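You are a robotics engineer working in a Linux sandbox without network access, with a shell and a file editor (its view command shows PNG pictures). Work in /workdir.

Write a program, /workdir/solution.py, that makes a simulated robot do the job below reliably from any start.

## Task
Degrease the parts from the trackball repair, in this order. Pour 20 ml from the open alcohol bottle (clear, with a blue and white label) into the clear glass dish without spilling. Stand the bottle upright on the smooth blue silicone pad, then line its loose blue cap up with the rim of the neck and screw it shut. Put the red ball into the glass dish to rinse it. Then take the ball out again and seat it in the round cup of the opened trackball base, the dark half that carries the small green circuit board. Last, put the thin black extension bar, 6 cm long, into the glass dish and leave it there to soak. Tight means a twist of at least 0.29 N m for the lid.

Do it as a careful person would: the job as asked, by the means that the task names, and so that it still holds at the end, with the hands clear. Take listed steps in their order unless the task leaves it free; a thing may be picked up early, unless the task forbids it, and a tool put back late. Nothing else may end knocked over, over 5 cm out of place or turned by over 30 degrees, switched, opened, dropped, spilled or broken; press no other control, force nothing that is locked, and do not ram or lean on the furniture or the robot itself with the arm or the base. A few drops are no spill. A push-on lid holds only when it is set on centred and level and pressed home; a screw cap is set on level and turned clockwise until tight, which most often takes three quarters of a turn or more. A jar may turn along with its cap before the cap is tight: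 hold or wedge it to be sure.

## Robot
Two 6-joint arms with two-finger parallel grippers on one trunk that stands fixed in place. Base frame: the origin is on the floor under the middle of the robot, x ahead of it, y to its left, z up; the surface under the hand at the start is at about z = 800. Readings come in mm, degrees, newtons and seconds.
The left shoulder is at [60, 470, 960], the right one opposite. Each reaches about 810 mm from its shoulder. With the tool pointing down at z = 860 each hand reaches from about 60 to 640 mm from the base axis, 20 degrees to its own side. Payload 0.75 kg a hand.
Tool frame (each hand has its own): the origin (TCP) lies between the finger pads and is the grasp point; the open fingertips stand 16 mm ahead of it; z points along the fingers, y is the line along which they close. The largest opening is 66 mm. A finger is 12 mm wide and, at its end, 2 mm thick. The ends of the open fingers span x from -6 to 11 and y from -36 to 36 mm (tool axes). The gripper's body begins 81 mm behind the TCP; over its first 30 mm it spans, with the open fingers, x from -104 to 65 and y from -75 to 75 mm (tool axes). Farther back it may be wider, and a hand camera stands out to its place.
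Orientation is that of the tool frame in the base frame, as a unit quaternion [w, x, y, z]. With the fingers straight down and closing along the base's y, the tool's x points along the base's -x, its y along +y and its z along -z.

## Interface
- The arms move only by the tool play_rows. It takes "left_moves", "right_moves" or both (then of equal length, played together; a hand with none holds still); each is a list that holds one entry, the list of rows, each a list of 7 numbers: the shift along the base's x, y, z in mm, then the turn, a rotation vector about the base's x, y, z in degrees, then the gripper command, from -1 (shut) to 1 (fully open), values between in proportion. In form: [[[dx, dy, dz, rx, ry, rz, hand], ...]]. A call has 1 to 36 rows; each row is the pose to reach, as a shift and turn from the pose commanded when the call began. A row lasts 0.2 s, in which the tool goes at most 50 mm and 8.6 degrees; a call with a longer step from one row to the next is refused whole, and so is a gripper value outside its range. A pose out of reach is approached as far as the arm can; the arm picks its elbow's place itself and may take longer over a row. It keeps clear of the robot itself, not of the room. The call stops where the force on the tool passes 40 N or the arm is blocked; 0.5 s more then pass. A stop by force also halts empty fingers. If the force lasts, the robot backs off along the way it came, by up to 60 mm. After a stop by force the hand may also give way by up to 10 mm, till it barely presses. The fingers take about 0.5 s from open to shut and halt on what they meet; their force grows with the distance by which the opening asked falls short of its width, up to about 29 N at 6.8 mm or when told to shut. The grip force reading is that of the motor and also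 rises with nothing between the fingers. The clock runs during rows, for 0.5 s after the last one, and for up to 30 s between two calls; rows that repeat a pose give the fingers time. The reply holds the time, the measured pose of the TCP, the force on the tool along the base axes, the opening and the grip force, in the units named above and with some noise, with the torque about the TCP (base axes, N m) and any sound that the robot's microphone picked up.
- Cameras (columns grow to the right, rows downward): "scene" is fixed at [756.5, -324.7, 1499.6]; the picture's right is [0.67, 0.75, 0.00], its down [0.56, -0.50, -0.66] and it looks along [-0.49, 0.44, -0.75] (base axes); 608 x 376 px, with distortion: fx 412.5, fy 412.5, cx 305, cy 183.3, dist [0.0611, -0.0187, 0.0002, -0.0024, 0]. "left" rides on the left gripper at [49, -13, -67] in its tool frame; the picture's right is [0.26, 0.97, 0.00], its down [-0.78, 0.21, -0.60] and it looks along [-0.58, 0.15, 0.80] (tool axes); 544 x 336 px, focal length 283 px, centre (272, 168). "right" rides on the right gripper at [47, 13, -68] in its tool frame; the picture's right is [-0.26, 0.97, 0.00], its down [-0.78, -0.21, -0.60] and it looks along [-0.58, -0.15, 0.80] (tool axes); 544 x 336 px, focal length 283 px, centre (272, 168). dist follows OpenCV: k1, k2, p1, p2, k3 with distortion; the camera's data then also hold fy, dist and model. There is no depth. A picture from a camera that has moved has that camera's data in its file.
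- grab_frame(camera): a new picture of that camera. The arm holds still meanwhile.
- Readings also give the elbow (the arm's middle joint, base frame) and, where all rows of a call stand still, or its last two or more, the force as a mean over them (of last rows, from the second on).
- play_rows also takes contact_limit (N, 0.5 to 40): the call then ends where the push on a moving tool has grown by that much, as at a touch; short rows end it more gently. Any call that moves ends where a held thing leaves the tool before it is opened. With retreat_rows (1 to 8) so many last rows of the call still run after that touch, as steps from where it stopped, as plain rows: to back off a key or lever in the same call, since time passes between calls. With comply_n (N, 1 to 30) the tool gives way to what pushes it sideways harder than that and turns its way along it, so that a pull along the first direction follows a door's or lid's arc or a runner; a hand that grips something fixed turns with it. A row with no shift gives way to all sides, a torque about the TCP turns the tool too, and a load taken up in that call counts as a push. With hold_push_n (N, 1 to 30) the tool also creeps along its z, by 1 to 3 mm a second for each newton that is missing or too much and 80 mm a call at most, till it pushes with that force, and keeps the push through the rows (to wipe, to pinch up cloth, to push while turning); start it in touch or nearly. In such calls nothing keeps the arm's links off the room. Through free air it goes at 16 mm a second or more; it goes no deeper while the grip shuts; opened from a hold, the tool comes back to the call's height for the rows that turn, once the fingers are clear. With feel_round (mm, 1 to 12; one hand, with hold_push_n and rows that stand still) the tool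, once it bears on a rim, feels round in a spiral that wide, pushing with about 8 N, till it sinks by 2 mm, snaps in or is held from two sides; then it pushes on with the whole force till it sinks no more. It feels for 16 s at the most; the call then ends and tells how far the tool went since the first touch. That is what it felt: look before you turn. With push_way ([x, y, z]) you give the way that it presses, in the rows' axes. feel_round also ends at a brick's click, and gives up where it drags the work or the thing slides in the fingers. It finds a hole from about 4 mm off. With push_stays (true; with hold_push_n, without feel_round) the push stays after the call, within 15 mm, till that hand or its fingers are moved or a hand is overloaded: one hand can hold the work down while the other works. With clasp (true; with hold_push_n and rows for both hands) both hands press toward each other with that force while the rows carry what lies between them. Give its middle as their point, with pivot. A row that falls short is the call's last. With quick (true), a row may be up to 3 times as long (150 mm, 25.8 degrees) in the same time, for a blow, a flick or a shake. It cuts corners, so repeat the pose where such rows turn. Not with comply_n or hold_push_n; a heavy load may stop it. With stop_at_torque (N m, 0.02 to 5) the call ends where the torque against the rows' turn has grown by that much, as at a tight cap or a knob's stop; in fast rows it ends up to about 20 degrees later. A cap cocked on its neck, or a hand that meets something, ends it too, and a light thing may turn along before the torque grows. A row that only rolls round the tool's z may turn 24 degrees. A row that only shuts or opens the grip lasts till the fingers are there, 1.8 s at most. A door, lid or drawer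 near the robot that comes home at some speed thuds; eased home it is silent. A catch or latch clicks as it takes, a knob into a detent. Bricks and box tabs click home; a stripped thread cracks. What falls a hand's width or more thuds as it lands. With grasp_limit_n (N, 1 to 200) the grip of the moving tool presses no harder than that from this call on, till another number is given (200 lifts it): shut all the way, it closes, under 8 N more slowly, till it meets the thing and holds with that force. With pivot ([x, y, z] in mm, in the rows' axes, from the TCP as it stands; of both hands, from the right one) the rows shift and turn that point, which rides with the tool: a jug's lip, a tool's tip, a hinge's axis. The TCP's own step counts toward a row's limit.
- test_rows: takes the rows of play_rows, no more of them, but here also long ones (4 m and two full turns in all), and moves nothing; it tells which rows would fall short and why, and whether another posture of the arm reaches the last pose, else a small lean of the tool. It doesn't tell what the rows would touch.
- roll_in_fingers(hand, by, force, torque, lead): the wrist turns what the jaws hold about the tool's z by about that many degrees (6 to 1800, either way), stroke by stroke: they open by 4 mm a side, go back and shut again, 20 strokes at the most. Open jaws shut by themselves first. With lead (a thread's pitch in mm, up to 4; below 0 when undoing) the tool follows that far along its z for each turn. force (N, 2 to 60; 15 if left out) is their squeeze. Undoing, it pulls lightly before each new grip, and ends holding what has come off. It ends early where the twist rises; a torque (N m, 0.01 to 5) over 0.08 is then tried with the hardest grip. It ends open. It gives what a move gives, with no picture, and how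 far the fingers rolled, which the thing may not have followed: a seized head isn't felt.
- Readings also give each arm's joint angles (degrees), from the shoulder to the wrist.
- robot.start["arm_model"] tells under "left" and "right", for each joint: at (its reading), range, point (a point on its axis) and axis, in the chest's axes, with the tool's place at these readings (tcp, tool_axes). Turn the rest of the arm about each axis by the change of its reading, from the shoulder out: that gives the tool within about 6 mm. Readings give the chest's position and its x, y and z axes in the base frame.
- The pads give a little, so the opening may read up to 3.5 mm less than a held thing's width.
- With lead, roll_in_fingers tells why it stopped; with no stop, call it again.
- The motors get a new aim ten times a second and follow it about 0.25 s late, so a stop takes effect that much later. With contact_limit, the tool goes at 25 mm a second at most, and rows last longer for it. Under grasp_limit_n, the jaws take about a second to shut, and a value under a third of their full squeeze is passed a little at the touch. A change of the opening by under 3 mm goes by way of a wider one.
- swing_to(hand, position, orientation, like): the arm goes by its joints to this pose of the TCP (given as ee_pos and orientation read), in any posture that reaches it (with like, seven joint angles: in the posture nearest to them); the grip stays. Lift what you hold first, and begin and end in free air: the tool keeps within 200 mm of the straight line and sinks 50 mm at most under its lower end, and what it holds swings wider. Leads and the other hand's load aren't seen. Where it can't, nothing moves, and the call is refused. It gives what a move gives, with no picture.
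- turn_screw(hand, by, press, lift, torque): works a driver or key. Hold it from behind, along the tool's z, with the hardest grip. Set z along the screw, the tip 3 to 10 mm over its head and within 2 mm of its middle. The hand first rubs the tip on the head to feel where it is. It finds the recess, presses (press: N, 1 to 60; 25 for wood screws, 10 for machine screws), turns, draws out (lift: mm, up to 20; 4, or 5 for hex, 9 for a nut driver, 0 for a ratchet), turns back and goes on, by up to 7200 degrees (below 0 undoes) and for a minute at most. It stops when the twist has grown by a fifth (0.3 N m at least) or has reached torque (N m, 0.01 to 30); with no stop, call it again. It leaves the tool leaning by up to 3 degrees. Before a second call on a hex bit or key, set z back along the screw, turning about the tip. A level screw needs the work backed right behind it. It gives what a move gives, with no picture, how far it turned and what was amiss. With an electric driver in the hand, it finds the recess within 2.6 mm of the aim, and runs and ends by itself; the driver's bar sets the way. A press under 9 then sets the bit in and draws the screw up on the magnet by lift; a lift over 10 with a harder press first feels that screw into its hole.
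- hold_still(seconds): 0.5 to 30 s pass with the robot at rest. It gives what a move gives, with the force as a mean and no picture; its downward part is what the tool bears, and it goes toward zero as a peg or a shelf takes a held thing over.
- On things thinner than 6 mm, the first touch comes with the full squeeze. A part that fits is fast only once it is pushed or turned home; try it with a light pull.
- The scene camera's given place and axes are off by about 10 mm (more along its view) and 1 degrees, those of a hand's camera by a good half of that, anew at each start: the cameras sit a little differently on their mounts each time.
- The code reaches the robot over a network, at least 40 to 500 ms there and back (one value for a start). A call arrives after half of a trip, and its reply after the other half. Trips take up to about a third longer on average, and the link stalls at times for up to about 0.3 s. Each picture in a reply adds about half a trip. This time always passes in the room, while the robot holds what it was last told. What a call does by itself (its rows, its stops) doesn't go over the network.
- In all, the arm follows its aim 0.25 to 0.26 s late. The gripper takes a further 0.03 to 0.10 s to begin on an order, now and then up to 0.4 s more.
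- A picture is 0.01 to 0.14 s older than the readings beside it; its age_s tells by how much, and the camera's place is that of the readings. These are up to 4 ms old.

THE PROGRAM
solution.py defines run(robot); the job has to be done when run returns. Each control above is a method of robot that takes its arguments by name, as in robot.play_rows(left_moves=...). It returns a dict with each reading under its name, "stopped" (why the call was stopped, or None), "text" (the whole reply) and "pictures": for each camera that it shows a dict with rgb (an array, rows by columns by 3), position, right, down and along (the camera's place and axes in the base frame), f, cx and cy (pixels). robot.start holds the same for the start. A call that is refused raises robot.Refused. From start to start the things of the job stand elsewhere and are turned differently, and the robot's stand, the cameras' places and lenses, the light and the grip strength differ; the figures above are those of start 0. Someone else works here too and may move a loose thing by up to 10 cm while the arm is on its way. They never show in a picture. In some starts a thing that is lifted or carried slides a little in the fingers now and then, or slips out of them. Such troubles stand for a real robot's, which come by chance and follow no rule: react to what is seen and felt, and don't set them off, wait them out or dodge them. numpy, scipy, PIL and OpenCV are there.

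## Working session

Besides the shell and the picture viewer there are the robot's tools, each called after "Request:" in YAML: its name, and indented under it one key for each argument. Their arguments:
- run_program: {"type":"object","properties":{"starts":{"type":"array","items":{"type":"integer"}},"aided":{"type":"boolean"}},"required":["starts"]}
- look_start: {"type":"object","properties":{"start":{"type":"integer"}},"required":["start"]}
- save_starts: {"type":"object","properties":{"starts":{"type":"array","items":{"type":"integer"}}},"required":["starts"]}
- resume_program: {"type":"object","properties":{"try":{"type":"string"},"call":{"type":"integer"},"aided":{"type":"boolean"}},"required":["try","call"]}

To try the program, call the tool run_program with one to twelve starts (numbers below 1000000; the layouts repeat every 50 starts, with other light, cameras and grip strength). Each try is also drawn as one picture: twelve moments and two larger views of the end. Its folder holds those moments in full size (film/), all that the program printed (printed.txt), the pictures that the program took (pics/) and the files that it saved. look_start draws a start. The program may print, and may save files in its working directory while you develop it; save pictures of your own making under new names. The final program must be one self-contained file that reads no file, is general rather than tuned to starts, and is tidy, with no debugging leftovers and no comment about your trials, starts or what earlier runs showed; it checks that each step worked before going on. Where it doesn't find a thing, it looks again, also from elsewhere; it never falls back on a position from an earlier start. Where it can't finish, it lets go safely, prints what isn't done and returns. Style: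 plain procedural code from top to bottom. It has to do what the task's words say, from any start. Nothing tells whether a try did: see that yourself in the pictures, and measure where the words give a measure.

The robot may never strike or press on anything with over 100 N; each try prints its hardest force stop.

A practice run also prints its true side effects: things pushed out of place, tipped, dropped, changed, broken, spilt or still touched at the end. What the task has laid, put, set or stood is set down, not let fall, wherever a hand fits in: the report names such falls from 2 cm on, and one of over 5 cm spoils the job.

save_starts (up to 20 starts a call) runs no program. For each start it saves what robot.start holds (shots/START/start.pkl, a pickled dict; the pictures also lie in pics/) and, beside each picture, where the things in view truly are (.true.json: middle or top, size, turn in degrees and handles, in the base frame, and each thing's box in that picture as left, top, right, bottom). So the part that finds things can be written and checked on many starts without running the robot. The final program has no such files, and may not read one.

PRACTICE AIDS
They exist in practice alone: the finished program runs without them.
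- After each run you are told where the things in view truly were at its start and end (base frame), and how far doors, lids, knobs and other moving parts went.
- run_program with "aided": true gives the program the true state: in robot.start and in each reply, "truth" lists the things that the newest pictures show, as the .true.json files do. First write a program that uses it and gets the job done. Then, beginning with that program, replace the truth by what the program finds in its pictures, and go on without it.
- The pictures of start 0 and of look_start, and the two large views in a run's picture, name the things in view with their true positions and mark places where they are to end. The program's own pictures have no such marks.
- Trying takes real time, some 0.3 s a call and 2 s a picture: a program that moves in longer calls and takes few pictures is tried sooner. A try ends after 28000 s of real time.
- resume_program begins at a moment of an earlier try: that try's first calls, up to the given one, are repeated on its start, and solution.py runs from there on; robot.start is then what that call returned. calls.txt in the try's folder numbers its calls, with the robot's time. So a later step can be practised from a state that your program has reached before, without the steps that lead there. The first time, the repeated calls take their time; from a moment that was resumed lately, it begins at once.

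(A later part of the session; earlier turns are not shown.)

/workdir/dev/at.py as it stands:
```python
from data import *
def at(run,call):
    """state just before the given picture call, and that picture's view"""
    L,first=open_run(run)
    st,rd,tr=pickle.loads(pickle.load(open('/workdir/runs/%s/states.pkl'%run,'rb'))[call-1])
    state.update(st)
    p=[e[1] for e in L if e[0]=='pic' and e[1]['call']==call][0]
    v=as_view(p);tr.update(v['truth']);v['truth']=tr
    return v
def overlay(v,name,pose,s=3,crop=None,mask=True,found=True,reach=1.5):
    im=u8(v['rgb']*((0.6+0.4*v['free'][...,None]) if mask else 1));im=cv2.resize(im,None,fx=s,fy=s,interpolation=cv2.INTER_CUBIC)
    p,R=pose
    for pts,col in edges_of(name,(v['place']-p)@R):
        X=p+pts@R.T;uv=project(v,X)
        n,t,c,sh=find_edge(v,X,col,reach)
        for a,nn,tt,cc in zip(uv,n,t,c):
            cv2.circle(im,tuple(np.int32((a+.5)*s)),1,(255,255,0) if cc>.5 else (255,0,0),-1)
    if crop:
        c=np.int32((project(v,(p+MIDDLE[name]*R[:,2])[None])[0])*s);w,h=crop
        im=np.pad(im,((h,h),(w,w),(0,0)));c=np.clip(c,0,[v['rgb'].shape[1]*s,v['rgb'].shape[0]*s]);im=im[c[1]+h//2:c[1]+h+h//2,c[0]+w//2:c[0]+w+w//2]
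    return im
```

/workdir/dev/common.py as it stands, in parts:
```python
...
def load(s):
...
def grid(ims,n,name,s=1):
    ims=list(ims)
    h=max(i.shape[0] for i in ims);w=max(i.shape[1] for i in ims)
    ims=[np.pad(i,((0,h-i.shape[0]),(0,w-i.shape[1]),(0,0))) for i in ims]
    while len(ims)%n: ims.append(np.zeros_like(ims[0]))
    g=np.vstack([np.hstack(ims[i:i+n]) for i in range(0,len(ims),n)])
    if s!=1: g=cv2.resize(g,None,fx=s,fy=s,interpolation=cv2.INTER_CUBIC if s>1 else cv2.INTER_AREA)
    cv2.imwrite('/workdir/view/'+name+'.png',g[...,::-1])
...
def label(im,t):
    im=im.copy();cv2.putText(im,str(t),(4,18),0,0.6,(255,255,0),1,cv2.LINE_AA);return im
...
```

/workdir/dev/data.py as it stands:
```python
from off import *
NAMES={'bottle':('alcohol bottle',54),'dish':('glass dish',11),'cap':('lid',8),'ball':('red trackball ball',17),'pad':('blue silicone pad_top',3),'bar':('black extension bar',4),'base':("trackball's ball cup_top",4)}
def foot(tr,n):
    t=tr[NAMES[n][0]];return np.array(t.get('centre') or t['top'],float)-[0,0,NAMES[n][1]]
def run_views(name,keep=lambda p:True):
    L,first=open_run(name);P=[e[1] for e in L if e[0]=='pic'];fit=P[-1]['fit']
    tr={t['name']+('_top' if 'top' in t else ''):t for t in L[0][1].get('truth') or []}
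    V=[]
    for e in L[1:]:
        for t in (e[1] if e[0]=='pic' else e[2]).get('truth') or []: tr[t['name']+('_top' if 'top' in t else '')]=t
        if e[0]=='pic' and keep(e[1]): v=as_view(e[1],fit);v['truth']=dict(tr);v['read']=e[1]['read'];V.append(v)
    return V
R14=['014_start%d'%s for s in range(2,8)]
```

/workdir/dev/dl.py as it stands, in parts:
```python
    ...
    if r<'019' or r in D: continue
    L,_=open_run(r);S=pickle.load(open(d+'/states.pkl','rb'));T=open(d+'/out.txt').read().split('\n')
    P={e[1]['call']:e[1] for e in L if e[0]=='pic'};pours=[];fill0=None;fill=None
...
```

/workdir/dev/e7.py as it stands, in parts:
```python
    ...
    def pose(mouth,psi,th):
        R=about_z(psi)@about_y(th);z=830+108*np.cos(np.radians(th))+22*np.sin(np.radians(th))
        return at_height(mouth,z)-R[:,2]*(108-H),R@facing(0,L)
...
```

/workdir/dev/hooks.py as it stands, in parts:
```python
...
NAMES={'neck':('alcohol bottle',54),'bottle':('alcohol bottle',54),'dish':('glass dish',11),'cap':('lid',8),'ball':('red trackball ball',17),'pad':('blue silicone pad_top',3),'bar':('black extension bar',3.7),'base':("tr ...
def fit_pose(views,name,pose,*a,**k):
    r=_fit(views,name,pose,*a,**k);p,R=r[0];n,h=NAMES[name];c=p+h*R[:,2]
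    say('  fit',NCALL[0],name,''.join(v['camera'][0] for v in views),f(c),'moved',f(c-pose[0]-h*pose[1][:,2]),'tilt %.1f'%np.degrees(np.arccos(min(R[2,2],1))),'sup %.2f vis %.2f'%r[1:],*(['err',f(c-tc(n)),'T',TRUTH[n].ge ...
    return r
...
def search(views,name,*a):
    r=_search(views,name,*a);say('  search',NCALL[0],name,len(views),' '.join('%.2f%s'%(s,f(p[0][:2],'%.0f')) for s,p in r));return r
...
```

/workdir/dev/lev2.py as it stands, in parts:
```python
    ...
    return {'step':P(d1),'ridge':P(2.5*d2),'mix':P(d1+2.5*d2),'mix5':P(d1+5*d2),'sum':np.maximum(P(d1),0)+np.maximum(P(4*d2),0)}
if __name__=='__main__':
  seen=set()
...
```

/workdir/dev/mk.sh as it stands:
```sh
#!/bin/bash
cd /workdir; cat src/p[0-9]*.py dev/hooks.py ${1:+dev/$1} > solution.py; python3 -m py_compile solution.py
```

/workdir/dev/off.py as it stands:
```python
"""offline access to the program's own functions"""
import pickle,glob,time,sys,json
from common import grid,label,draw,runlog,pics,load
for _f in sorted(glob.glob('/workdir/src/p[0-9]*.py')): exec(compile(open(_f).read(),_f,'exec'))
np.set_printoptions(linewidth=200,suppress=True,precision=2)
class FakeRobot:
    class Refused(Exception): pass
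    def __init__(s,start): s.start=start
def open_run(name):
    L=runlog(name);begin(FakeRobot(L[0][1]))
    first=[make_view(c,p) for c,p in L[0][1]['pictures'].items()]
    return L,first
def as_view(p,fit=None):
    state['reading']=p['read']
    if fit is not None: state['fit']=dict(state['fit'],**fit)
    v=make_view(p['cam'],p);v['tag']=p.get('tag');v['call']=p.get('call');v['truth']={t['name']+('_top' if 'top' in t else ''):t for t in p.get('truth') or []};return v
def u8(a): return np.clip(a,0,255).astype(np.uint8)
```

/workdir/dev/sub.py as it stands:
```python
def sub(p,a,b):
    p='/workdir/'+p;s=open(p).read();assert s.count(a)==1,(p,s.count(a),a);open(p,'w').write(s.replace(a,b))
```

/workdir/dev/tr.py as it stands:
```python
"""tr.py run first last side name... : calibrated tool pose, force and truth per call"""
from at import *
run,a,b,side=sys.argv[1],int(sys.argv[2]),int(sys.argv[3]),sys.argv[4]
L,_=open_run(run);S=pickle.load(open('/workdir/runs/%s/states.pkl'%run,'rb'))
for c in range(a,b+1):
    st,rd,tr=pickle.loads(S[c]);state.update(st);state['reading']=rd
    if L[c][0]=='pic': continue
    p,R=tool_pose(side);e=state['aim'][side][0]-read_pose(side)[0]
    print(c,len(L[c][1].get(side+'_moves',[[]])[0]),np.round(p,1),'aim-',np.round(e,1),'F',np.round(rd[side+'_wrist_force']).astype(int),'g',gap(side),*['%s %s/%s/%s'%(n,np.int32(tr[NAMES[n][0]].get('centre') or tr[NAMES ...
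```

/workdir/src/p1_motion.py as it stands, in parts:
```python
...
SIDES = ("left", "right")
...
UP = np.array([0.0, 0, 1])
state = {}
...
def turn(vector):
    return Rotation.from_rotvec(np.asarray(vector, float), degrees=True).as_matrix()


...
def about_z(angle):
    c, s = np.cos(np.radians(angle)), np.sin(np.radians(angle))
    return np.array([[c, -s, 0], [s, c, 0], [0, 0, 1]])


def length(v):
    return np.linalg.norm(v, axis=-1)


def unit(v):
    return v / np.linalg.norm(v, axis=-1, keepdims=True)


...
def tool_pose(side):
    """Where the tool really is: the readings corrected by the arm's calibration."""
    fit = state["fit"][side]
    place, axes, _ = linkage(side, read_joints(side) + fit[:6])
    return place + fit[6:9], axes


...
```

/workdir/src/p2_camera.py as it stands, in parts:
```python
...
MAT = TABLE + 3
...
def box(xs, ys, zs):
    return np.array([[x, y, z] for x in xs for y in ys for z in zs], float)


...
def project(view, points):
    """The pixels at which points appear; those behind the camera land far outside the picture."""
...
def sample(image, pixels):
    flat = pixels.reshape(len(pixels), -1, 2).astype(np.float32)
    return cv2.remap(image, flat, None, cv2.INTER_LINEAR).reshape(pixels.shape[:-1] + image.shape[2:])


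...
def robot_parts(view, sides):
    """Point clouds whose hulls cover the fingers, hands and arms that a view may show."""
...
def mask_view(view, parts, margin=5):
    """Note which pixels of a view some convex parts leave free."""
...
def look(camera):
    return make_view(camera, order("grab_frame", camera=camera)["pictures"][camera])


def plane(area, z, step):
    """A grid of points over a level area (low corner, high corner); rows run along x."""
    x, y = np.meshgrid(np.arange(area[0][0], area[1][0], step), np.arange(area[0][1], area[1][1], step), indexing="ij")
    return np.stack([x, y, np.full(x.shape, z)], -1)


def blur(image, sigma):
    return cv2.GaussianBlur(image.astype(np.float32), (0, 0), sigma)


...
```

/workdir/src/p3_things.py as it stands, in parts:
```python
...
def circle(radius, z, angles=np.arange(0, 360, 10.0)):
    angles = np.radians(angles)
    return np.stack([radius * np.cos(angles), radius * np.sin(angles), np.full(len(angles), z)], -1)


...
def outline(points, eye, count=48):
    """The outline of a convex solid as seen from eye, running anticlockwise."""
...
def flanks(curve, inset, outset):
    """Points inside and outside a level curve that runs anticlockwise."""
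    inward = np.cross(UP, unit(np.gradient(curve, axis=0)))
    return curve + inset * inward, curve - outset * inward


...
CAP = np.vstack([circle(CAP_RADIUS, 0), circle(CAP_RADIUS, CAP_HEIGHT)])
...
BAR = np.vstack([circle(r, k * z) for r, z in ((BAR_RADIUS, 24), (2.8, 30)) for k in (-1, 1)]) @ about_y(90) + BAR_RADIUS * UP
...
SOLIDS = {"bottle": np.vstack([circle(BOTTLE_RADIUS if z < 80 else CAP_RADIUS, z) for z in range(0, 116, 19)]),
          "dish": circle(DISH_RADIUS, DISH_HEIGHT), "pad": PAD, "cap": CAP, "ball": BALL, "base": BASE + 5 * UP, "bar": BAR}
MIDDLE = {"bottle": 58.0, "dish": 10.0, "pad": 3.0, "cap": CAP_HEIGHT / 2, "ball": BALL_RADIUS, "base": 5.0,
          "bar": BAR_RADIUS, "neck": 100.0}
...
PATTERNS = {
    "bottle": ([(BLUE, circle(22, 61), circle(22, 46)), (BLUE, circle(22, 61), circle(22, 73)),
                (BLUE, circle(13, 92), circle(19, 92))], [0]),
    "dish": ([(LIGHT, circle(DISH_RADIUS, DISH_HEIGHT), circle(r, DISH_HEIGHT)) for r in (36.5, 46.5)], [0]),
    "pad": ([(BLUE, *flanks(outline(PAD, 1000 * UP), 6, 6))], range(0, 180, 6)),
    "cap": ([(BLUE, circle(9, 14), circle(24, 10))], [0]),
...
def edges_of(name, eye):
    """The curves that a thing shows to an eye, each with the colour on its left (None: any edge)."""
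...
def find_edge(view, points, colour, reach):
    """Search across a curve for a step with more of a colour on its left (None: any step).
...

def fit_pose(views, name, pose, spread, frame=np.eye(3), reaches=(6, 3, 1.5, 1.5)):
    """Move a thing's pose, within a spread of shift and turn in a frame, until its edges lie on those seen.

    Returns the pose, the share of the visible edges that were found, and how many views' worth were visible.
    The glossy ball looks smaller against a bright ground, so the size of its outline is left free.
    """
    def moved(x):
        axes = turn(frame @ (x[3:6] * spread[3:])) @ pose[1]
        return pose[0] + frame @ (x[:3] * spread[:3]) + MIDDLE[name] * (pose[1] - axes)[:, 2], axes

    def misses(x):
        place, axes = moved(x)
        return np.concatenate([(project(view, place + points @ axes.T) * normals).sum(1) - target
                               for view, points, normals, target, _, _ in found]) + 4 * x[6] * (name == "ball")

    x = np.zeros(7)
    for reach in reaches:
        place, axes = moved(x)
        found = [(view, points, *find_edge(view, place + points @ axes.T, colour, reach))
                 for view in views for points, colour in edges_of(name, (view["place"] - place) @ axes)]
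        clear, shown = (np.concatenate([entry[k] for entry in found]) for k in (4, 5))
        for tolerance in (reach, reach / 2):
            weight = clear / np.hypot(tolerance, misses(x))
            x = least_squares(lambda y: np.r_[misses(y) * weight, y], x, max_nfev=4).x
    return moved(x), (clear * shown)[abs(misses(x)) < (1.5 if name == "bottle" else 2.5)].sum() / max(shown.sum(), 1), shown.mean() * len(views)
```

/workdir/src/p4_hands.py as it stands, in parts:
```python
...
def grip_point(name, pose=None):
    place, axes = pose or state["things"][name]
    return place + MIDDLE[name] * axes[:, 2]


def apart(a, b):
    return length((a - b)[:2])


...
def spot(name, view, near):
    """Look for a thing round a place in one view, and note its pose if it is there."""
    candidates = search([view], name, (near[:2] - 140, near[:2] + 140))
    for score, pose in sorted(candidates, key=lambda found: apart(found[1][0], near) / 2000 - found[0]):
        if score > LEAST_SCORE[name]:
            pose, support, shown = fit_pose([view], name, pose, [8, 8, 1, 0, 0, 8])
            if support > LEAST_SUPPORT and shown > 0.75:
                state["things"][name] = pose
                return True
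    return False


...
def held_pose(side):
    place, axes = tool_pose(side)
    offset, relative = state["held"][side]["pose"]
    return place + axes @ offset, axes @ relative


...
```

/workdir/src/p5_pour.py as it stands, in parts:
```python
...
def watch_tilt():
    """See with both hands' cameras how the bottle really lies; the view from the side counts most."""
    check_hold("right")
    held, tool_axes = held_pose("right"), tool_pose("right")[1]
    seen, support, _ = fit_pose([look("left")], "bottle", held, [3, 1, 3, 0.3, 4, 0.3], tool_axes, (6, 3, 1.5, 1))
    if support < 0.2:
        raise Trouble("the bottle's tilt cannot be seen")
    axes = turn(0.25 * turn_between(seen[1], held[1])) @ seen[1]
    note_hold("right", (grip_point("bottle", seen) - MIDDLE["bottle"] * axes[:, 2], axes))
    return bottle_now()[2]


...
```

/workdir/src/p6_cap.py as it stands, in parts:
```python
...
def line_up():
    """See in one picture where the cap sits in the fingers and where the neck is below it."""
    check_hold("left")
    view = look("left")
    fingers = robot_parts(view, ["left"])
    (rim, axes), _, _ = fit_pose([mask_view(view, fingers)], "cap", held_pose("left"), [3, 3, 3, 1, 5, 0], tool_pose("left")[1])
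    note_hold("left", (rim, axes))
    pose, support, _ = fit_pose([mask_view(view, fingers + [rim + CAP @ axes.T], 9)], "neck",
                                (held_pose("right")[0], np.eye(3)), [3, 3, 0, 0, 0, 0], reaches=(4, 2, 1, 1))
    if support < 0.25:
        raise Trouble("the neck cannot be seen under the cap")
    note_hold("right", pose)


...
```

View /workdir/view/a.png

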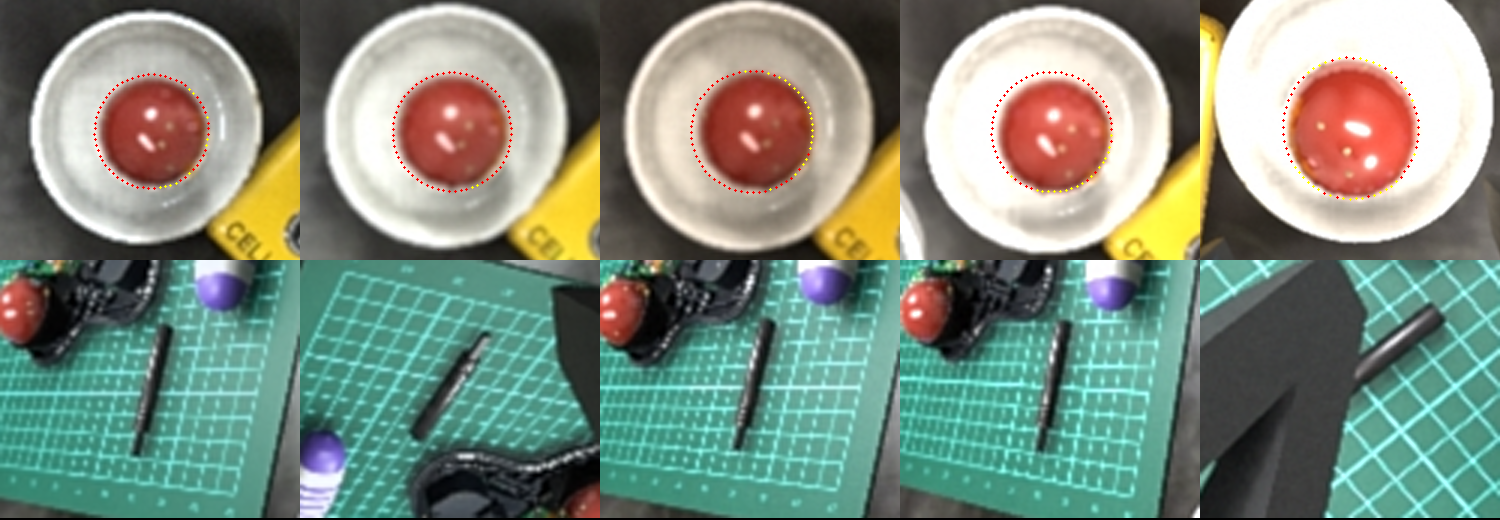

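```bash
cd /workdir/dev && cat > ds.py <<'E'
"""dataset of the views in which each thing was fitted: /tmp/ds/<name>/<run>.pkl"""
from at import *
import os,re
def build():
  for d in sorted(glob.glob('/workdir/runs/0*')):
    r=d.split('/')[-1]
    if r<'019' or os.path.exists('/tmp/ds/pad/%s.pkl'%r) or not os.path.exists(d+'/states.pkl'): continue
    L,_=open_run(r);S=pickle.load(open(d+'/states.pkl','rb'));P={e[1]['call']:e[1] for e in L if e[0]=='pic'};out={n:[] for n in PATTERNS};seen=set();gauge=None
    for l in open(d+'/out.txt'):
        w=l.split()
        if len(w)<3 or w[0] not in('fit','search') or w[2] not in out or (w[1],w[2]) in seen or int(w[1]) not in P: continue
        c,n=int(w[1]),w[2];seen.add((w[1],n))
        if P[c]['tag']=='survey': continue
        st,rd,tr=pickle.loads(S[c-1]);state.update(st);v=as_view(P[c]);tr.update(v['truth']);v['truth']={k:foot(tr,k) for k in NAMES if NAMES[k][0] in tr};v['yaw']=tr[NAMES[n][0]].get('yaw');v['tilt']=tr[NAMES[n][0]].get('tilt')
        side=[s for s,h in st['held'].items() if h['name']==n]
        v['kind']='spot' if w[0]=='search' else ('held' if side[0]==v['camera'] else 'obs') if side else 'confirm'
        if v['kind']=='confirm':
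            mask_view(v,robot_parts(v,SIDES)+[held_pose(s)[0]+SOLIDS[h['name']]@held_pose(s)[1].T for s,h in st['held'].items()])
        v['pose']=held_pose(side[0]) if side else st['things'].get(n);v['tool']=tool_pose(side[0]) if side else None;v['run']=r
        v['rgb']=u8(v['rgb']);v['free']=v['free'].astype(np.uint8)
        if sum(x['kind']==v['kind'] for x in out[n])<9: out[n].append(v)
    for n,V in out.items(): os.makedirs('/tmp/ds/'+n,exist_ok=True);pickle.dump(V,open('/tmp/ds/%s/%s.pkl'%(n,r),'wb'))
def views(n,kind,run='*'):
    for f in sorted(glob.glob('/tmp/ds/%s/%s.pkl'%(n,run))):
        for v in pickle.load(open(f,'rb')):
            if v['kind'] in kind: yield dict(v,rgb=np.float32(v['rgb']),free=np.float32(v['free']))
def visible(v,n):
    c=v['truth'][n];return np.mean(np.concatenate([sample(v['free'],project(v,c+p@about_z(90*(n=='bar')).T)) for p,_ in edges_of(n,v['place']-c)]))
pc=lambda x,q=(0,5,50):np.percentile(x,q).round(2)
if __name__=='__main__': build()
E
time python3 ds.py; du -sh /tmp/ds; df -h /tmp /workdir | tail -2
```

```text
1.1G	/tmp/ds
/dev/vda        252G  6.9G   75G   9% /
/dev/vda        252G  6.9G   75G   9% /
real	0m15.221s
user	0m13.028s
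sys	0m1.997s
```

```bash
cd /workdir/dev && python3 - <<'E'
from sub import sub
s=open('/workdir/src/p3_things.py').read()
a=s.index('    def moved(x):')
s=s[:a]+'''    def moved(x):
        axes = turn(frame @ (x[3:6] * spread[3:])) @ pose[1]
        return pose[0] + frame @ (x[:3] * spread[:3]) + MIDDLE[name] * (pose[1] - axes)[:, 2], axes

    def placing(x):
        place, axes = moved(x)
        growth = 0.1 * x[6] * (name == "ball")
        return lambda points: place + (points + growth * (points - MIDDLE[name] * UP)) @ axes.T

    def misses(x):
        placed = placing(x)
        return np.concatenate([(project(view, placed(points)) * normals).sum(1) - target
                               for points, _, normals, target, _, _ in found])

    x = np.zeros(7)
    for reach in reaches:
        place, axes = moved(x)
        found = [(points, colour, *find_edge(view, placing(x)(points), colour, reach))
                 for points, colour in edges_of(name, (view["place"] - place) @ axes)]
        clear, shown = (np.concatenate([curve[k] for curve in found]) for k in (4, 5))
        for tolerance in (reach, reach / 2):
            weight = clear / np.hypot(tolerance, misses(x))
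            x = least_squares(lambda y: np.r_[misses(y) * weight, y], x, max_nfev=4).x
    telling = shown & np.concatenate([np.full(len(curve[0]), curve[1] is not None) for curve in found])
    return moved(x), clear[telling & (abs(misses(x)) < 2.5)].sum() / max(telling.sum(), 1), shown.mean()
'''
s=s.replace('def fit_pose(views, name,','def fit_pose(view, name,').replace('''the share of the visible edges that were found, and how many views' worth were visible.''','''the share of the visible coloured edges that were found, and the share that was visible.''')
open('/workdir/src/p3_things.py','w').write(s)
import re,glob
for f in glob.glob('/workdir/src/p[4-7]*.py'):
    s=open(f).read()
    s=s.replace('fit_pose([view],','fit_pose(view,').replace('fit_pose([look("left")],','fit_pose(look("left"),').replace('fit_pose([mask_view(view, fingers)],','fit_pose(mask_view(view, fingers),').replace('fit_pose([mask_view(view, fingers + [rim + CAP @ axes.T], 9)],','fit_pose(mask_view(view, fingers + [rim + CAP @ axes.T], 9),')
    open(f,'w').write(s)
sub('dev/hooks.py',"''.join(v['camera'][0] for v in views)","views['camera'][0]")
E
grep -n "fit_pose(\[" ../src/*.py; cat > ev.py <<'E'
"""ev.py names: support of true and of displaced poses"""
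from ds import *
import off
rng=np.random.default_rng(0)
for n in sys.argv[1:]:
    for kind in ('spot','confirm','held','obs'):
        o=[];tags=[]
        for v in views(n,[kind]):
            c=v['truth'][n]
            if kind=='spot':
                if visible(v,n)<.8 or v['camera']=='scene': continue
                s,p=search([v],n,(c[:2]-16,c[:2]+16))[0];args=([8,8,1,0,0,8],)
            else: s,p=1,v['pose'];args=([3,3,3 if n=='ball' else .5,0,0,3],) if kind=='confirm' else ([5,1.5,5,.7,8,.7],v['tool'][1],(7,4,2,1.5))
            q,sup,sh=fit_pose(v,n,p,*args)
            if length(grip_point(n,p)-c-NAMES[n][1]*UP)>16: continue
            d=circle(rng.uniform(25,70),0,[rng.uniform(0,360)])[0] if kind in('spot','confirm') else p[1][:,0 if n=='bar' else 2]*rng.choice([-1,1])*rng.uniform(15,25)
            w,ws,wsh=fit_pose(v,n,(p[0]+d,p[1]),*args)
            o.append([s,sup,sh,ws*(length(w[0]-q[0])>6)*(wsh>.15),*(grip_point(n,q)-grip_point(n,p))]);tags.append('%s:%d'%(v['run'].replace('_start','/'),v['call']))
        if o:
            o=np.array(o);print(n,kind,len(o),'score',pc(o[:,0]),'sup',pc(o[:,1]),'vis',pc(o[:,2]),'wrong',pc(o[:,3],(90,98,100)),'moved',o[:,4:].std(0).round(1),[tags[k] for k in o[:,1].argsort()[:3]])
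E
time python3 ev.py ball bottle
```

```text
ball spot 106 score [0.86 1.   1.  ] sup [0.52 0.77 0.89] vis [1. 1. 1.] wrong [0.01 0.05 0.09] moved [1.8 1.8 0. ] ['019/8:384', '019/5:230', '021/2:384']
ball confirm 91 score [1. 1. 1.] sup [0.69 0.76 0.89] vis [1. 1. 1.] wrong [0.03 0.05 0.07] moved [1.  1.9 0.4] ['021/4:372', '021/4:414', '021/19:344']
ball held 45 score [1. 1. 1.] sup [0.35 0.6  0.8 ] vis [0.48 0.58 0.62] wrong [0.52 0.9  0.9 ] moved [0.6 0.9 0.6] ['019/8:338', '019/8:332', '021/14:355']
bottle spot 168 score [0.25 0.29 0.41] sup [0.29 0.4  0.65] vis [1. 1. 1.] wrong [0.07 0.11 0.17] moved [0.8 1.1 0.8] ['019/5:210', '020/10:132', '021/13:159']
bottle confirm 197 score [1. 1. 1.] sup [0.   0.29 0.52] vis [0.09 0.57 1.  ] wrong [0.13 0.26 0.35] moved [0.8 0.9 0.7] ['020/19:165', '020/19:117', '020/19:129']
bottle held 194 score [1. 1. 1.] sup [0.33 0.38 0.51] vis [0.27 0.38 0.59] wrong [0.22 0.26 0.3 ] moved [0.7 0.8 1. ] ['021/15:68', '019/5:71', '020/10:71']
bottle obs 183 score [1. 1. 1.] sup [0.   0.14 0.43] vis [0.33 0.44 0.59] wrong [0.   0.12 0.21] moved [0.6 0.8 1.1] ['019/9:94', '020/18:90', '020/18:87']
real	2m13.287s
user	2m10.990s
sys	0m1.794s
```

```bash
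cd /workdir/dev && cat > t.py <<'E'
from ds import *
ims=[]
want={('021_start15',68),('019_start5',71),('020_start10',71),('019_start9',94),('020_start18',90),('019_start5',210),('021_start13',159),('021_start4',78)}
for r,c in sorted(want):
  for v in views('bottle',['held','obs','spot'],r):
    if v['call']!=c: continue
    p=v['pose']
    if c==78: p=(p[0]-19*UP,p[1])
    q,sup,sh=fit_pose(v,'bottle',p,*(([5,1.5,5,.7,8,.7],v['tool'][1],(7,4,2,1.5)) if v['tool'] else ([8,8,1,0,0,8],)))
    ims.append(label(overlay(v,'bottle',q,s=1 if v['kind']=='held' else 2,crop=(340,300)),'%.2f'%sup))
grid(ims,4,'a')
E
python3 t.py
```

```text
(no output)
```

View /workdir/view/a.png

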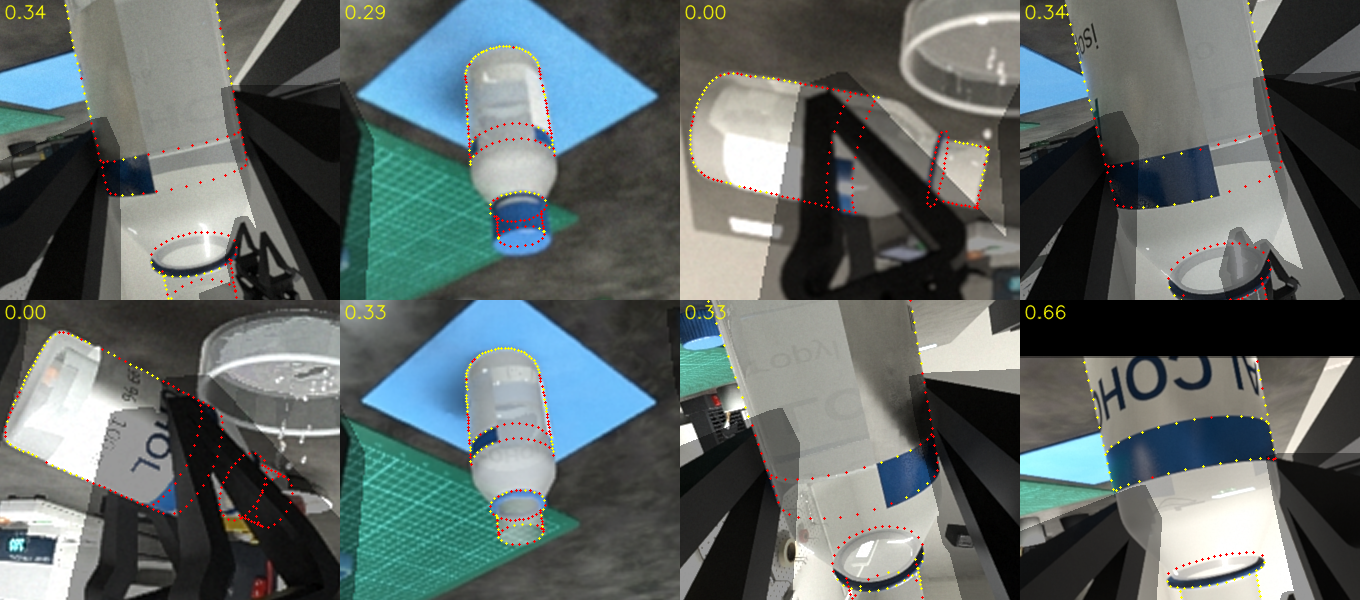

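```bash
cd /workdir/dev && (python3 ev.py cap dish > /tmp/e1 &) ; python3 ev.py pad base bar; sleep 20; cat /tmp/e1
```

```text
pad spot 48 score [0.5  0.69 0.96] sup [0.38 0.72 0.93] vis [0.95 1.   1.  ] wrong [0.33 0.41 0.42] moved [1.8 1.6 0.8] ['021/15:248', '020/18:123', '020/3:172']
base spot 34 score [0.78 0.82 0.94] sup [0.46 0.47 0.64] vis [1. 1. 1.] wrong [0.16 0.24 0.31] moved [2.  1.3 0.3] ['020/10:254', '021/16:287', '020/18:315']
base confirm 18 score [1. 1. 1.] sup [0.53 0.54 0.7 ] vis [0.32 0.66 1.  ] wrong [0.35 0.42 0.43] moved [1.5 1.3 0.4] ['020/3:315', '021/16:303', '021/6:334']
bar spot 34 score [0.81 0.81 1.  ] sup [0.33 0.38 0.67] vis [1. 1. 1.] wrong [0.15 0.22 0.22] moved [1.2 1.4 0.1] ['021/16:364', '021/16:345', '021/16:400']
bar confirm 39 score [1. 1. 1.] sup [0.51 0.56 0.73] vis [0.77 0.87 1.  ] wrong [0.17 0.42 0.51] moved [1.2 0.7 0.2] ['020/10:298', '020/12:339', '020/10:296']
bar held 36 score [1. 1. 1.] sup [0.41 0.43 0.58] vis [0.28 0.31 0.36] wrong [0.58 0.76 0.87] moved [2.3 1.7 1.7] ['021/4:527', '021/14:386', '021/4:530']
cap spot 20 score [0.87 0.92 0.99] sup [0.38 0.43 0.55] vis [1. 1. 1.] wrong [0.   0.02 0.03] moved [3.4 2.7 0.1] ['021/2:281', '021/4:260', '020/18:136']Traceback (most recent call last):
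  File "/workdir/dev/ev.py", line 14, in <module>
    q,sup,sh=fit_pose(v,n,p,*args)
             ~~~~~~~~^^^^^^^^^^^^^
  File "/workdir/src/p3_things.py", line 183, in fit_pose
    place, axes = moved(x)
                  ~~~~~^^^
  File "/workdir/src/p3_things.py", line 168, in moved
    axes = turn(frame @ (x[3:6] * spread[3:])) @ pose[1]
                                                 ~~~~^^^
TypeError: 'NoneType' object is not subscriptable
```

```bash
cd /workdir/dev && cat > bar.py <<'E'
from ds import *
import off,multiprocessing as mp
cv2.setNumThreads(1)
V=[dict(v,rgb=u8(v['rgb']),free=v['free'].astype(np.uint8)) for n in ('bar','base','cap') for v in views(n,['spot']) if 'bar' in v['truth'] and v['camera']!='scene' and visible(v,'bar')>.97]
print(len(V),sum(v['truth']['bar'][0]<500 for v in V))
def opened(v,c,mm):
    size=int(mm*v['focal'][0]/length(v['place']-c))|1
    return dict(v,rgb=cv2.morphologyEx(v['rgb'],cv2.MORPH_OPEN,cv2.getStructuringElement(cv2.MORPH_ELLIPSE,(size,size)))) if mm else v
def pattern(B,outs,ends=((-26,-21,21,26),(-36,-40,40,36))):
    return ([(B,*flanks(outline(BAR,1000*UP,k),3,o)) for k,o in outs]+[(B,box(ends[0],[0],[4]),box(ends[1],[0],[4]))],range(0,180,4))
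def job(a):
    B,outs,mm=a;off.PATTERNS['bar']=pattern(B,outs);off.BLACK=B;o=[]
    for v in V:
        c=v['truth']['bar'];v=opened(dict(v,rgb=np.float32(v['rgb']),free=np.float32(v['free'])),c,mm)
        t=search([v],'bar',(c[:2]-14,c[:2]+14))[0];F=[x for x in search([v],'bar',(c[:2]-140,c[:2]+140)) if apart(x[1][0],c)>35]
        f=F[0] if F else (0,t[1])
        o.append([t[0],fit_pose(v,'bar',t[1],[8,8,1,0,0,8])[1],f[0],fit_pose(v,'bar',f[1],[8,8,1,0,0,8])[1]*bool(F),c[0]<500])
    o=np.array(o);return '%s true %s sup %s dish %s false %s sup %s wins %.2f'%(a,pc(o[:,0]),pc(o[:,1]),pc(o[o[:,4]>0,0]),pc(o[:,2],(50,95,100)),pc(o[:,3],(50,95,100)),np.mean(o[:,0]>o[:,2]))
A=eval(sys.argv[1])
for r in mp.Pool(2).imap(job,A): print(r,flush=True)
E
time python3 bar.py "[(BLACK,((36,5),(20,12)),0),(([[0,-.2,0]],-9,0),((36,5),),4),(([[0,-.2,0]],-1,0),((36,5),(20,12)),4),(([[0,-.3,0]],-1.45,0),((36,5),(20,12)),4)]"
```

```text
84 10
(([[8, -8, 0], [0, -0.5, 0]], -2.8, -1.6), ((36, 5), (20, 12)), 0) true [0.67 0.81 1.  ] sup [0.33 0.39 0.67] dish [0.98 0.98 0.99] false [0.91 0.98 0.99] sup [0.27 0.44 0.67] wins 0.88
(([[0, -0.2, 0]], -9, 0), ((36, 5),), 4) true [0.55 0.81 0.9 ] sup [0.33 0.46 0.7 ] dish [0.88 0.88 0.93] false [0.81 0.88 0.91] sup [0.22 0.42 0.56] wins 0.94
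(([[0, -0.2, 0]], -1, 0), ((36, 5), (20, 12)), 4) true [0.59 0.8  0.89] sup [0.2  0.42 0.7 ] dish [0.87 0.88 0.92] false [0.79 0.87 0.9 ] sup [0.22 0.43 0.5 ] wins 0.93
(([[0, -0.3, 0]], -1.45, 0), ((36, 5), (20, 12)), 4) true [0.62 0.83 0.95] sup [0.28 0.4  0.67] dish [0.9  0.92 0.97] false [0.85 0.93 0.94] sup [0.23 0.43 0.52] wins 0.88
real	0m49.279s
user	1m22.811s
sys	0m4.940s
```

```bash
cd /workdir/dev && cat > bar.py <<'E'
from ds import *
import off,multiprocessing as mp
cv2.setNumThreads(1)
V=[dict(v,rgb=u8(v['rgb']),free=v['free'].astype(np.uint8)) for n in ('bar','base','cap') for v in views(n,['spot']) if 'bar' in v['truth'] and v['camera']!='scene' and visible(v,'bar')>.97]
def ncc(view,area,mm,L,W,sig,ch):
    pts=plane((area[0]-50,area[1]+50),MAT+3,1.0);px=project(view,pts)
    rgb=cv2.morphologyEx(sample(view['rgb'],px),cv2.MORPH_OPEN,cv2.getStructuringElement(cv2.MORPH_ELLIPSE,(mm,mm)))
    g=np.float32(-np.log(rgb[...,1]+10)) if ch==0 else np.float32(-np.sqrt(rgb[...,1])/4) if ch==1 else -rgb[...,1]/70
    free=np.float32(sample(view['free'],px)>.99);out=[]
    grid_=plane(([-45,-45],[46,46]),0,1.0)
    for yaw in range(0,180,5):
        x,y,_=np.moveaxis(abs(grid_@about_z(yaw)),-1,0)
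        win=np.float32((x<L)&(y<W));t=blur((x<29)&(y<3.9),sig)*win
        F=lambda im,k:cv2.filter2D(im*free,-1,k/win.sum())
        n=F(free,win)+1e-6;mg=F(g,win)/n;mt=F(free,t)/n
        out.append((F(g,t)/n-mg*mt)/np.sqrt(np.maximum(F(g*g,win)/n-mg*mg,0.002)*np.var(t[win>0]))*(n>.8))
    return np.array(out)[:,50:-50,50:-50]
def job(a):
    o=[]
    for v in V:
        c=v['truth']['bar'];v=dict(v,rgb=np.float32(v['rgb']),free=np.float32(v['free']))
        S=ncc(v,(c[:2]-140,c[:2]+140),*a).max(0);t=S[126:154,126:154].max();S[110:170,110:170]=0
        o.append([t,S.max(),c[0]<500,unit(v['place']-c)[2]])
    o=np.array(o);return '%s true %s dish %s false %s wins %.2f'%(a,pc(o[:,0]),pc(o[o[:,2]>0,0]),pc(o[:,1],(50,95,100)),np.mean(o[:,0]>o[:,1]))+str(o[o[:,0].argsort()[:3]].round(2).tolist())
A=eval(sys.argv[1])
for r in mp.Pool(2).imap(job,A): print(r,flush=True)
E
time python3 bar.py "[(5,42,13,1,0),(5,42,13,1,1),(5,38,11,1,2),(7,42,13,1,1),(5,42,18,1.5,1),(3,42,13,1,1)]"
```

```text
(5, 42, 13, 1, 0) true [0.69 0.84 0.9 ] dish [0.9  0.9  0.93] false [0.6  0.68 0.73] wins 1.00[[0.69, 0.62, 0.0, 0.65], [0.83, 0.63, 0.0, 0.52], [0.83, 0.6, 0.0, 0.92]]
(5, 42, 13, 1, 1) true [0.7  0.83 0.9 ] dish [0.9  0.91 0.93] false [0.59 0.66 0.72] wins 1.00[[0.7, 0.61, 0.0, 0.65], [0.81, 0.58, 0.0, 0.98], [0.81, 0.59, 0.0, 0.92]]
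(5, 38, 11, 1, 2) true [0.8  0.82 0.89] dish [0.91 0.91 0.94] false [0.61 0.65 0.69] wins 1.00[[0.8, 0.59, 0.0, 0.92], [0.8, 0.63, 0.0, 0.65], [0.81, 0.6, 0.0, 0.92]]
(7, 42, 13, 1, 1) true [0.7  0.85 0.91] dish [0.91 0.92 0.94] false [0.59 0.67 0.71] wins 1.00[[0.7, 0.62, 0.0, 0.65], [0.83, 0.59, 0.0, 0.98], [0.83, 0.62, 0.0, 0.52]]
(5, 42, 18, 1.5, 1) true [0.78 0.8  0.89] dish [0.89 0.89 0.92] false [0.57 0.66 0.68] wins 1.00[[0.78, 0.62, 0.0, 0.98], [0.79, 0.62, 0.0, 0.52], [0.79, 0.6, 0.0, 0.92]]
(3, 42, 13, 1, 1) true [0.68 0.71 0.82] dish [0.84 0.84 0.87] false [0.58 0.65 0.71] wins 1.00[[0.68, 0.6, 0.0, 0.65], [0.69, 0.61, 0.0, 0.92], [0.7, 0.58, 0.0, 0.92]]
real	3m47.391s
user	7m20.451s
sys	0m6.476s
```

```bash
cd /workdir/dev && cat > t.py <<'E'
from at import *
for d in sorted(glob.glob('/workdir/runs/021*')):
    r=d.split('/')[-1];L,_=open_run(r);S=pickle.load(open(d+'/states.pkl','rb'));o=[]
    T=open(d+'/out.txt').read().split('\n')
    for i,l in enumerate(T):
        if l.startswith('  @') and T[i+1].strip().startswith('bottle[') and 'set_cap' not in T[i+2]:
            c=int(l.split()[1]);a,b=L[c][2],L[c+1][2];z=[t['centre'][2] for t in b['truth'] if t['name']=='alcohol bottle']
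            o.append('dz %.0f z %s F%.0f grip %.0f/%.1f'%(b['right_ee_pos'][2]-a['right_ee_pos'][2],z and int(z[0]),b['right_wrist_force'][2],b['right_finger_force'],b['right_finger_gap']))
    print(r[4:],' | '.join(o))
L,_=open_run('021_start4');print(L[77][2]['text'][:300])
E
python3 t.py; python3 tr.py 021_start15 160 171 right bottle; python3 slip.py 021_start7 021_start6 | cut -c1-130 | tail -12
```

```text
start0 dz 10 z 865 F-10 grip 29/42.1 | dz 20 z 875 F-10 grip 29/42.1
start1 dz 21 z 876 F-9 grip 28/41.6 | dz 29 z 884 F-10 grip 28/41.6
start13 dz 19 z 872 F-10 grip 33/42.0 | dz 30 z 884 F-9 grip 33/41.7
start14 dz 12 z 867 F-9 grip 27/41.8 | dz 17 z 871 F-10 grip 27/41.8
start15 dz 23 z 877 F-11 grip 32/41.8 | dz 29 z 883 F-11 grip 32/41.6 | dz 25 z 883 F-9 grip 32/42.4
start16 dz 21 z 876 F-9 grip 33/42.7 | dz 25 z 880 F-9 grip 33/41.7
start17 dz 24 z 878 F-11 grip 28/42.3 | dz 24 z 878 F-11 grip 29/42.0
start19 dz 22 z 877 F-13 grip 24/40.7 | dz 29 z 883 F-13 grip 24/40.3
start2 dz 19 z 874 F-10 grip 31/42.0 | dz 26 z 882 F-10 grip 31/41.8 | dz 24 z 883 F-10 grip 31/42.0
start4 dz 21 z 856 F-10 grip 33/42.0 | dz 28 z 882 F-9 grip 33/42.0 | dz 28 z 882 F-11 grip 33/42.2
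start6 dz 24 z 878 F-10 grip 33/42.0 | dz 28 z 882 F-10 grip 33/41.7
start7 dz 20 z 874 F-10 grip 27/42.8 | dz 26 z 880 F-12 grip 27/42.7 | dz 20 z 877 F-9 grip 27/42.5 | dz 26 z 883 F-10 grip 27/42.3
time_s: 211.7
left_ee_pos: [245.6, 373.5, 1062.0]
left_orientation: [0.004, 0.176, 0.984, -0.016]
left_wrist_force: [4.0, -0.8, 0.5]
left_wrist_torque: [-0.01, 0.03, -0.06]
left_finger_gap: 65.9
left_finger_force: 0.0
left_joint angles: [26.0, -29.1, 0.0, 117.1, 1.6, 91.1, 5.6]
left_elbow: [-23.9, 5
161 9 [ 401.8 -117.5  872.2] aim- [ 1.6  4.  21.8] F [15 15 -4] g 41.6 bottle [ 394 -122  872]/60/133.0
162 0 [ 401.3 -117.3  872.4] aim- [ 2.1  3.8 21.6] F [10 11 -4] g 41.6 bottle [ 394 -122  873]/60/133.0
163 0 [ 401.3 -117.3  872.6] aim- [ 2.1  3.8 21.4] F [10 10 -3] g 41.6 bottle [ 394 -122  873]/60/133.0
164 36 [416.9 119.3 885.9] aim- [ 1.6  4.1 12.9] F [-10 -15   4] g 41.6 bottle [414 116 880]/2/-169.0
165 3 [416.  141.8 884.9] aim- [ 0.9  3.8 13. ] F [-10 -15   5] g 41.6 bottle [413 139 879]/2/-169.0
168 3 [413.3 140.7 872.2] aim- [1.7 0.2 8.7] F [-5 -5  4] g 41.6 bottle [411 137 866]/1/-168.0
169 2 [414.6 139.1 869.7] aim- [ 3.1 -0.3  7. ] F [2 4 4] g 41.6 bottle [412 136 863]/1/-169.0
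170 3 [415.8 140.6 863.6] aim- [ 4.3  1.6 12.6] F [-11 -15   7] g 41.6 bottle [413 137 857]/1/-169.0
171 2 [415.9 140.6 863.6] aim- [ 4.2  1.6 12.6] F [1 0 0] g 65.9 bottle [413 139 857]/0/-169.0
021_start7 76 tip_out right bottle [ 3.9 -1.6  0.6] dtilt -0.1 tilt 53 z 879.0 gap 42.8
021_start7 107 stand_bottle right bottle [-3.3  2.7 -0.3] dtilt -0.1 tilt 0 z 884.0 gap 42.7
021_start6 76 tip_out right bottle [ 4.1 -1.1 -2.3] dtilt -1.1 tilt 53 z 879.0 gap 42.0
021_start6 107 stand_bottle right bottle [-4.2  0.7  1.9] dtilt -0.4 tilt 0 z 883.0 gap 42.0
021_start6 145 tip_out right bottle [ 2.8 -0.2 -1.5] dtilt 0.1 tilt 53 z 882.0 gap 41.7
021_start6 301 carry right ball [-3.4  2.   0.3] dtilt 0.0 tilt 1 z 864.0 gap 32.2
021_start6 368 carry right bar [-1.8  2.8  0.6] dtilt 0.0 tilt 93 z 844.0 gap 7.0
```

```bash
cd /workdir/dev && cat > t.py <<'E'
from at import *
for r in ('021_start4','021_start15','021_start0'):
    L,_=open_run(r)
    P=[(i,e[1]) for i,e in enumerate(L) if e[0]=='pic' and e[1]['tag']=='watch_tilt'][:2]
    for i,p in P: print(i,p['read']['time_s'],L[P[0][0]-1][2]['time_s'],[k for k in p if k not in('rgb','truth','read','fit')],p.get('age_s'),[k for k in p['read'] if not k.startswith(('left','right','chest'))],p['read'].get('taken'))
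E
python3 t.py; sed -n 116,130p ../runs/021_start4/calls.txt | cut -c1-100
```

```text
116 302.8 s play_rows
117 308.6 s play_rows
118 308.8 s grab_frame
119 310.6 s play_rows
120 310.8 s grab_frame
121 313.0 s play_rows
122 314.1 s play_rows
123 315.5 s play_rows
124 317.2 s play_rows
125 317.5 s grab_frame
126 325.7 s play_rows
127 327.8 s play_rows
128 333.2 s play_rows
129 333.4 s grab_frame
130 333.8 s grab_frameTraceback (most recent call last):
  File "/workdir/dev/t.py", line 5, in <module>
    for i,p in P: print(i,p['read']['time_s'],L[P[0][0]-1][2]['time_s'],[k for k in p if k not in('rgb','truth','read','fit')],p.get('age_s'),[k for k in p['read'] if not k.startswith(('left','right','chest'))],p['read'].get('taken'))
                                              ~~~~~~~~~~~~^^^
IndexError: tuple index out of range
```

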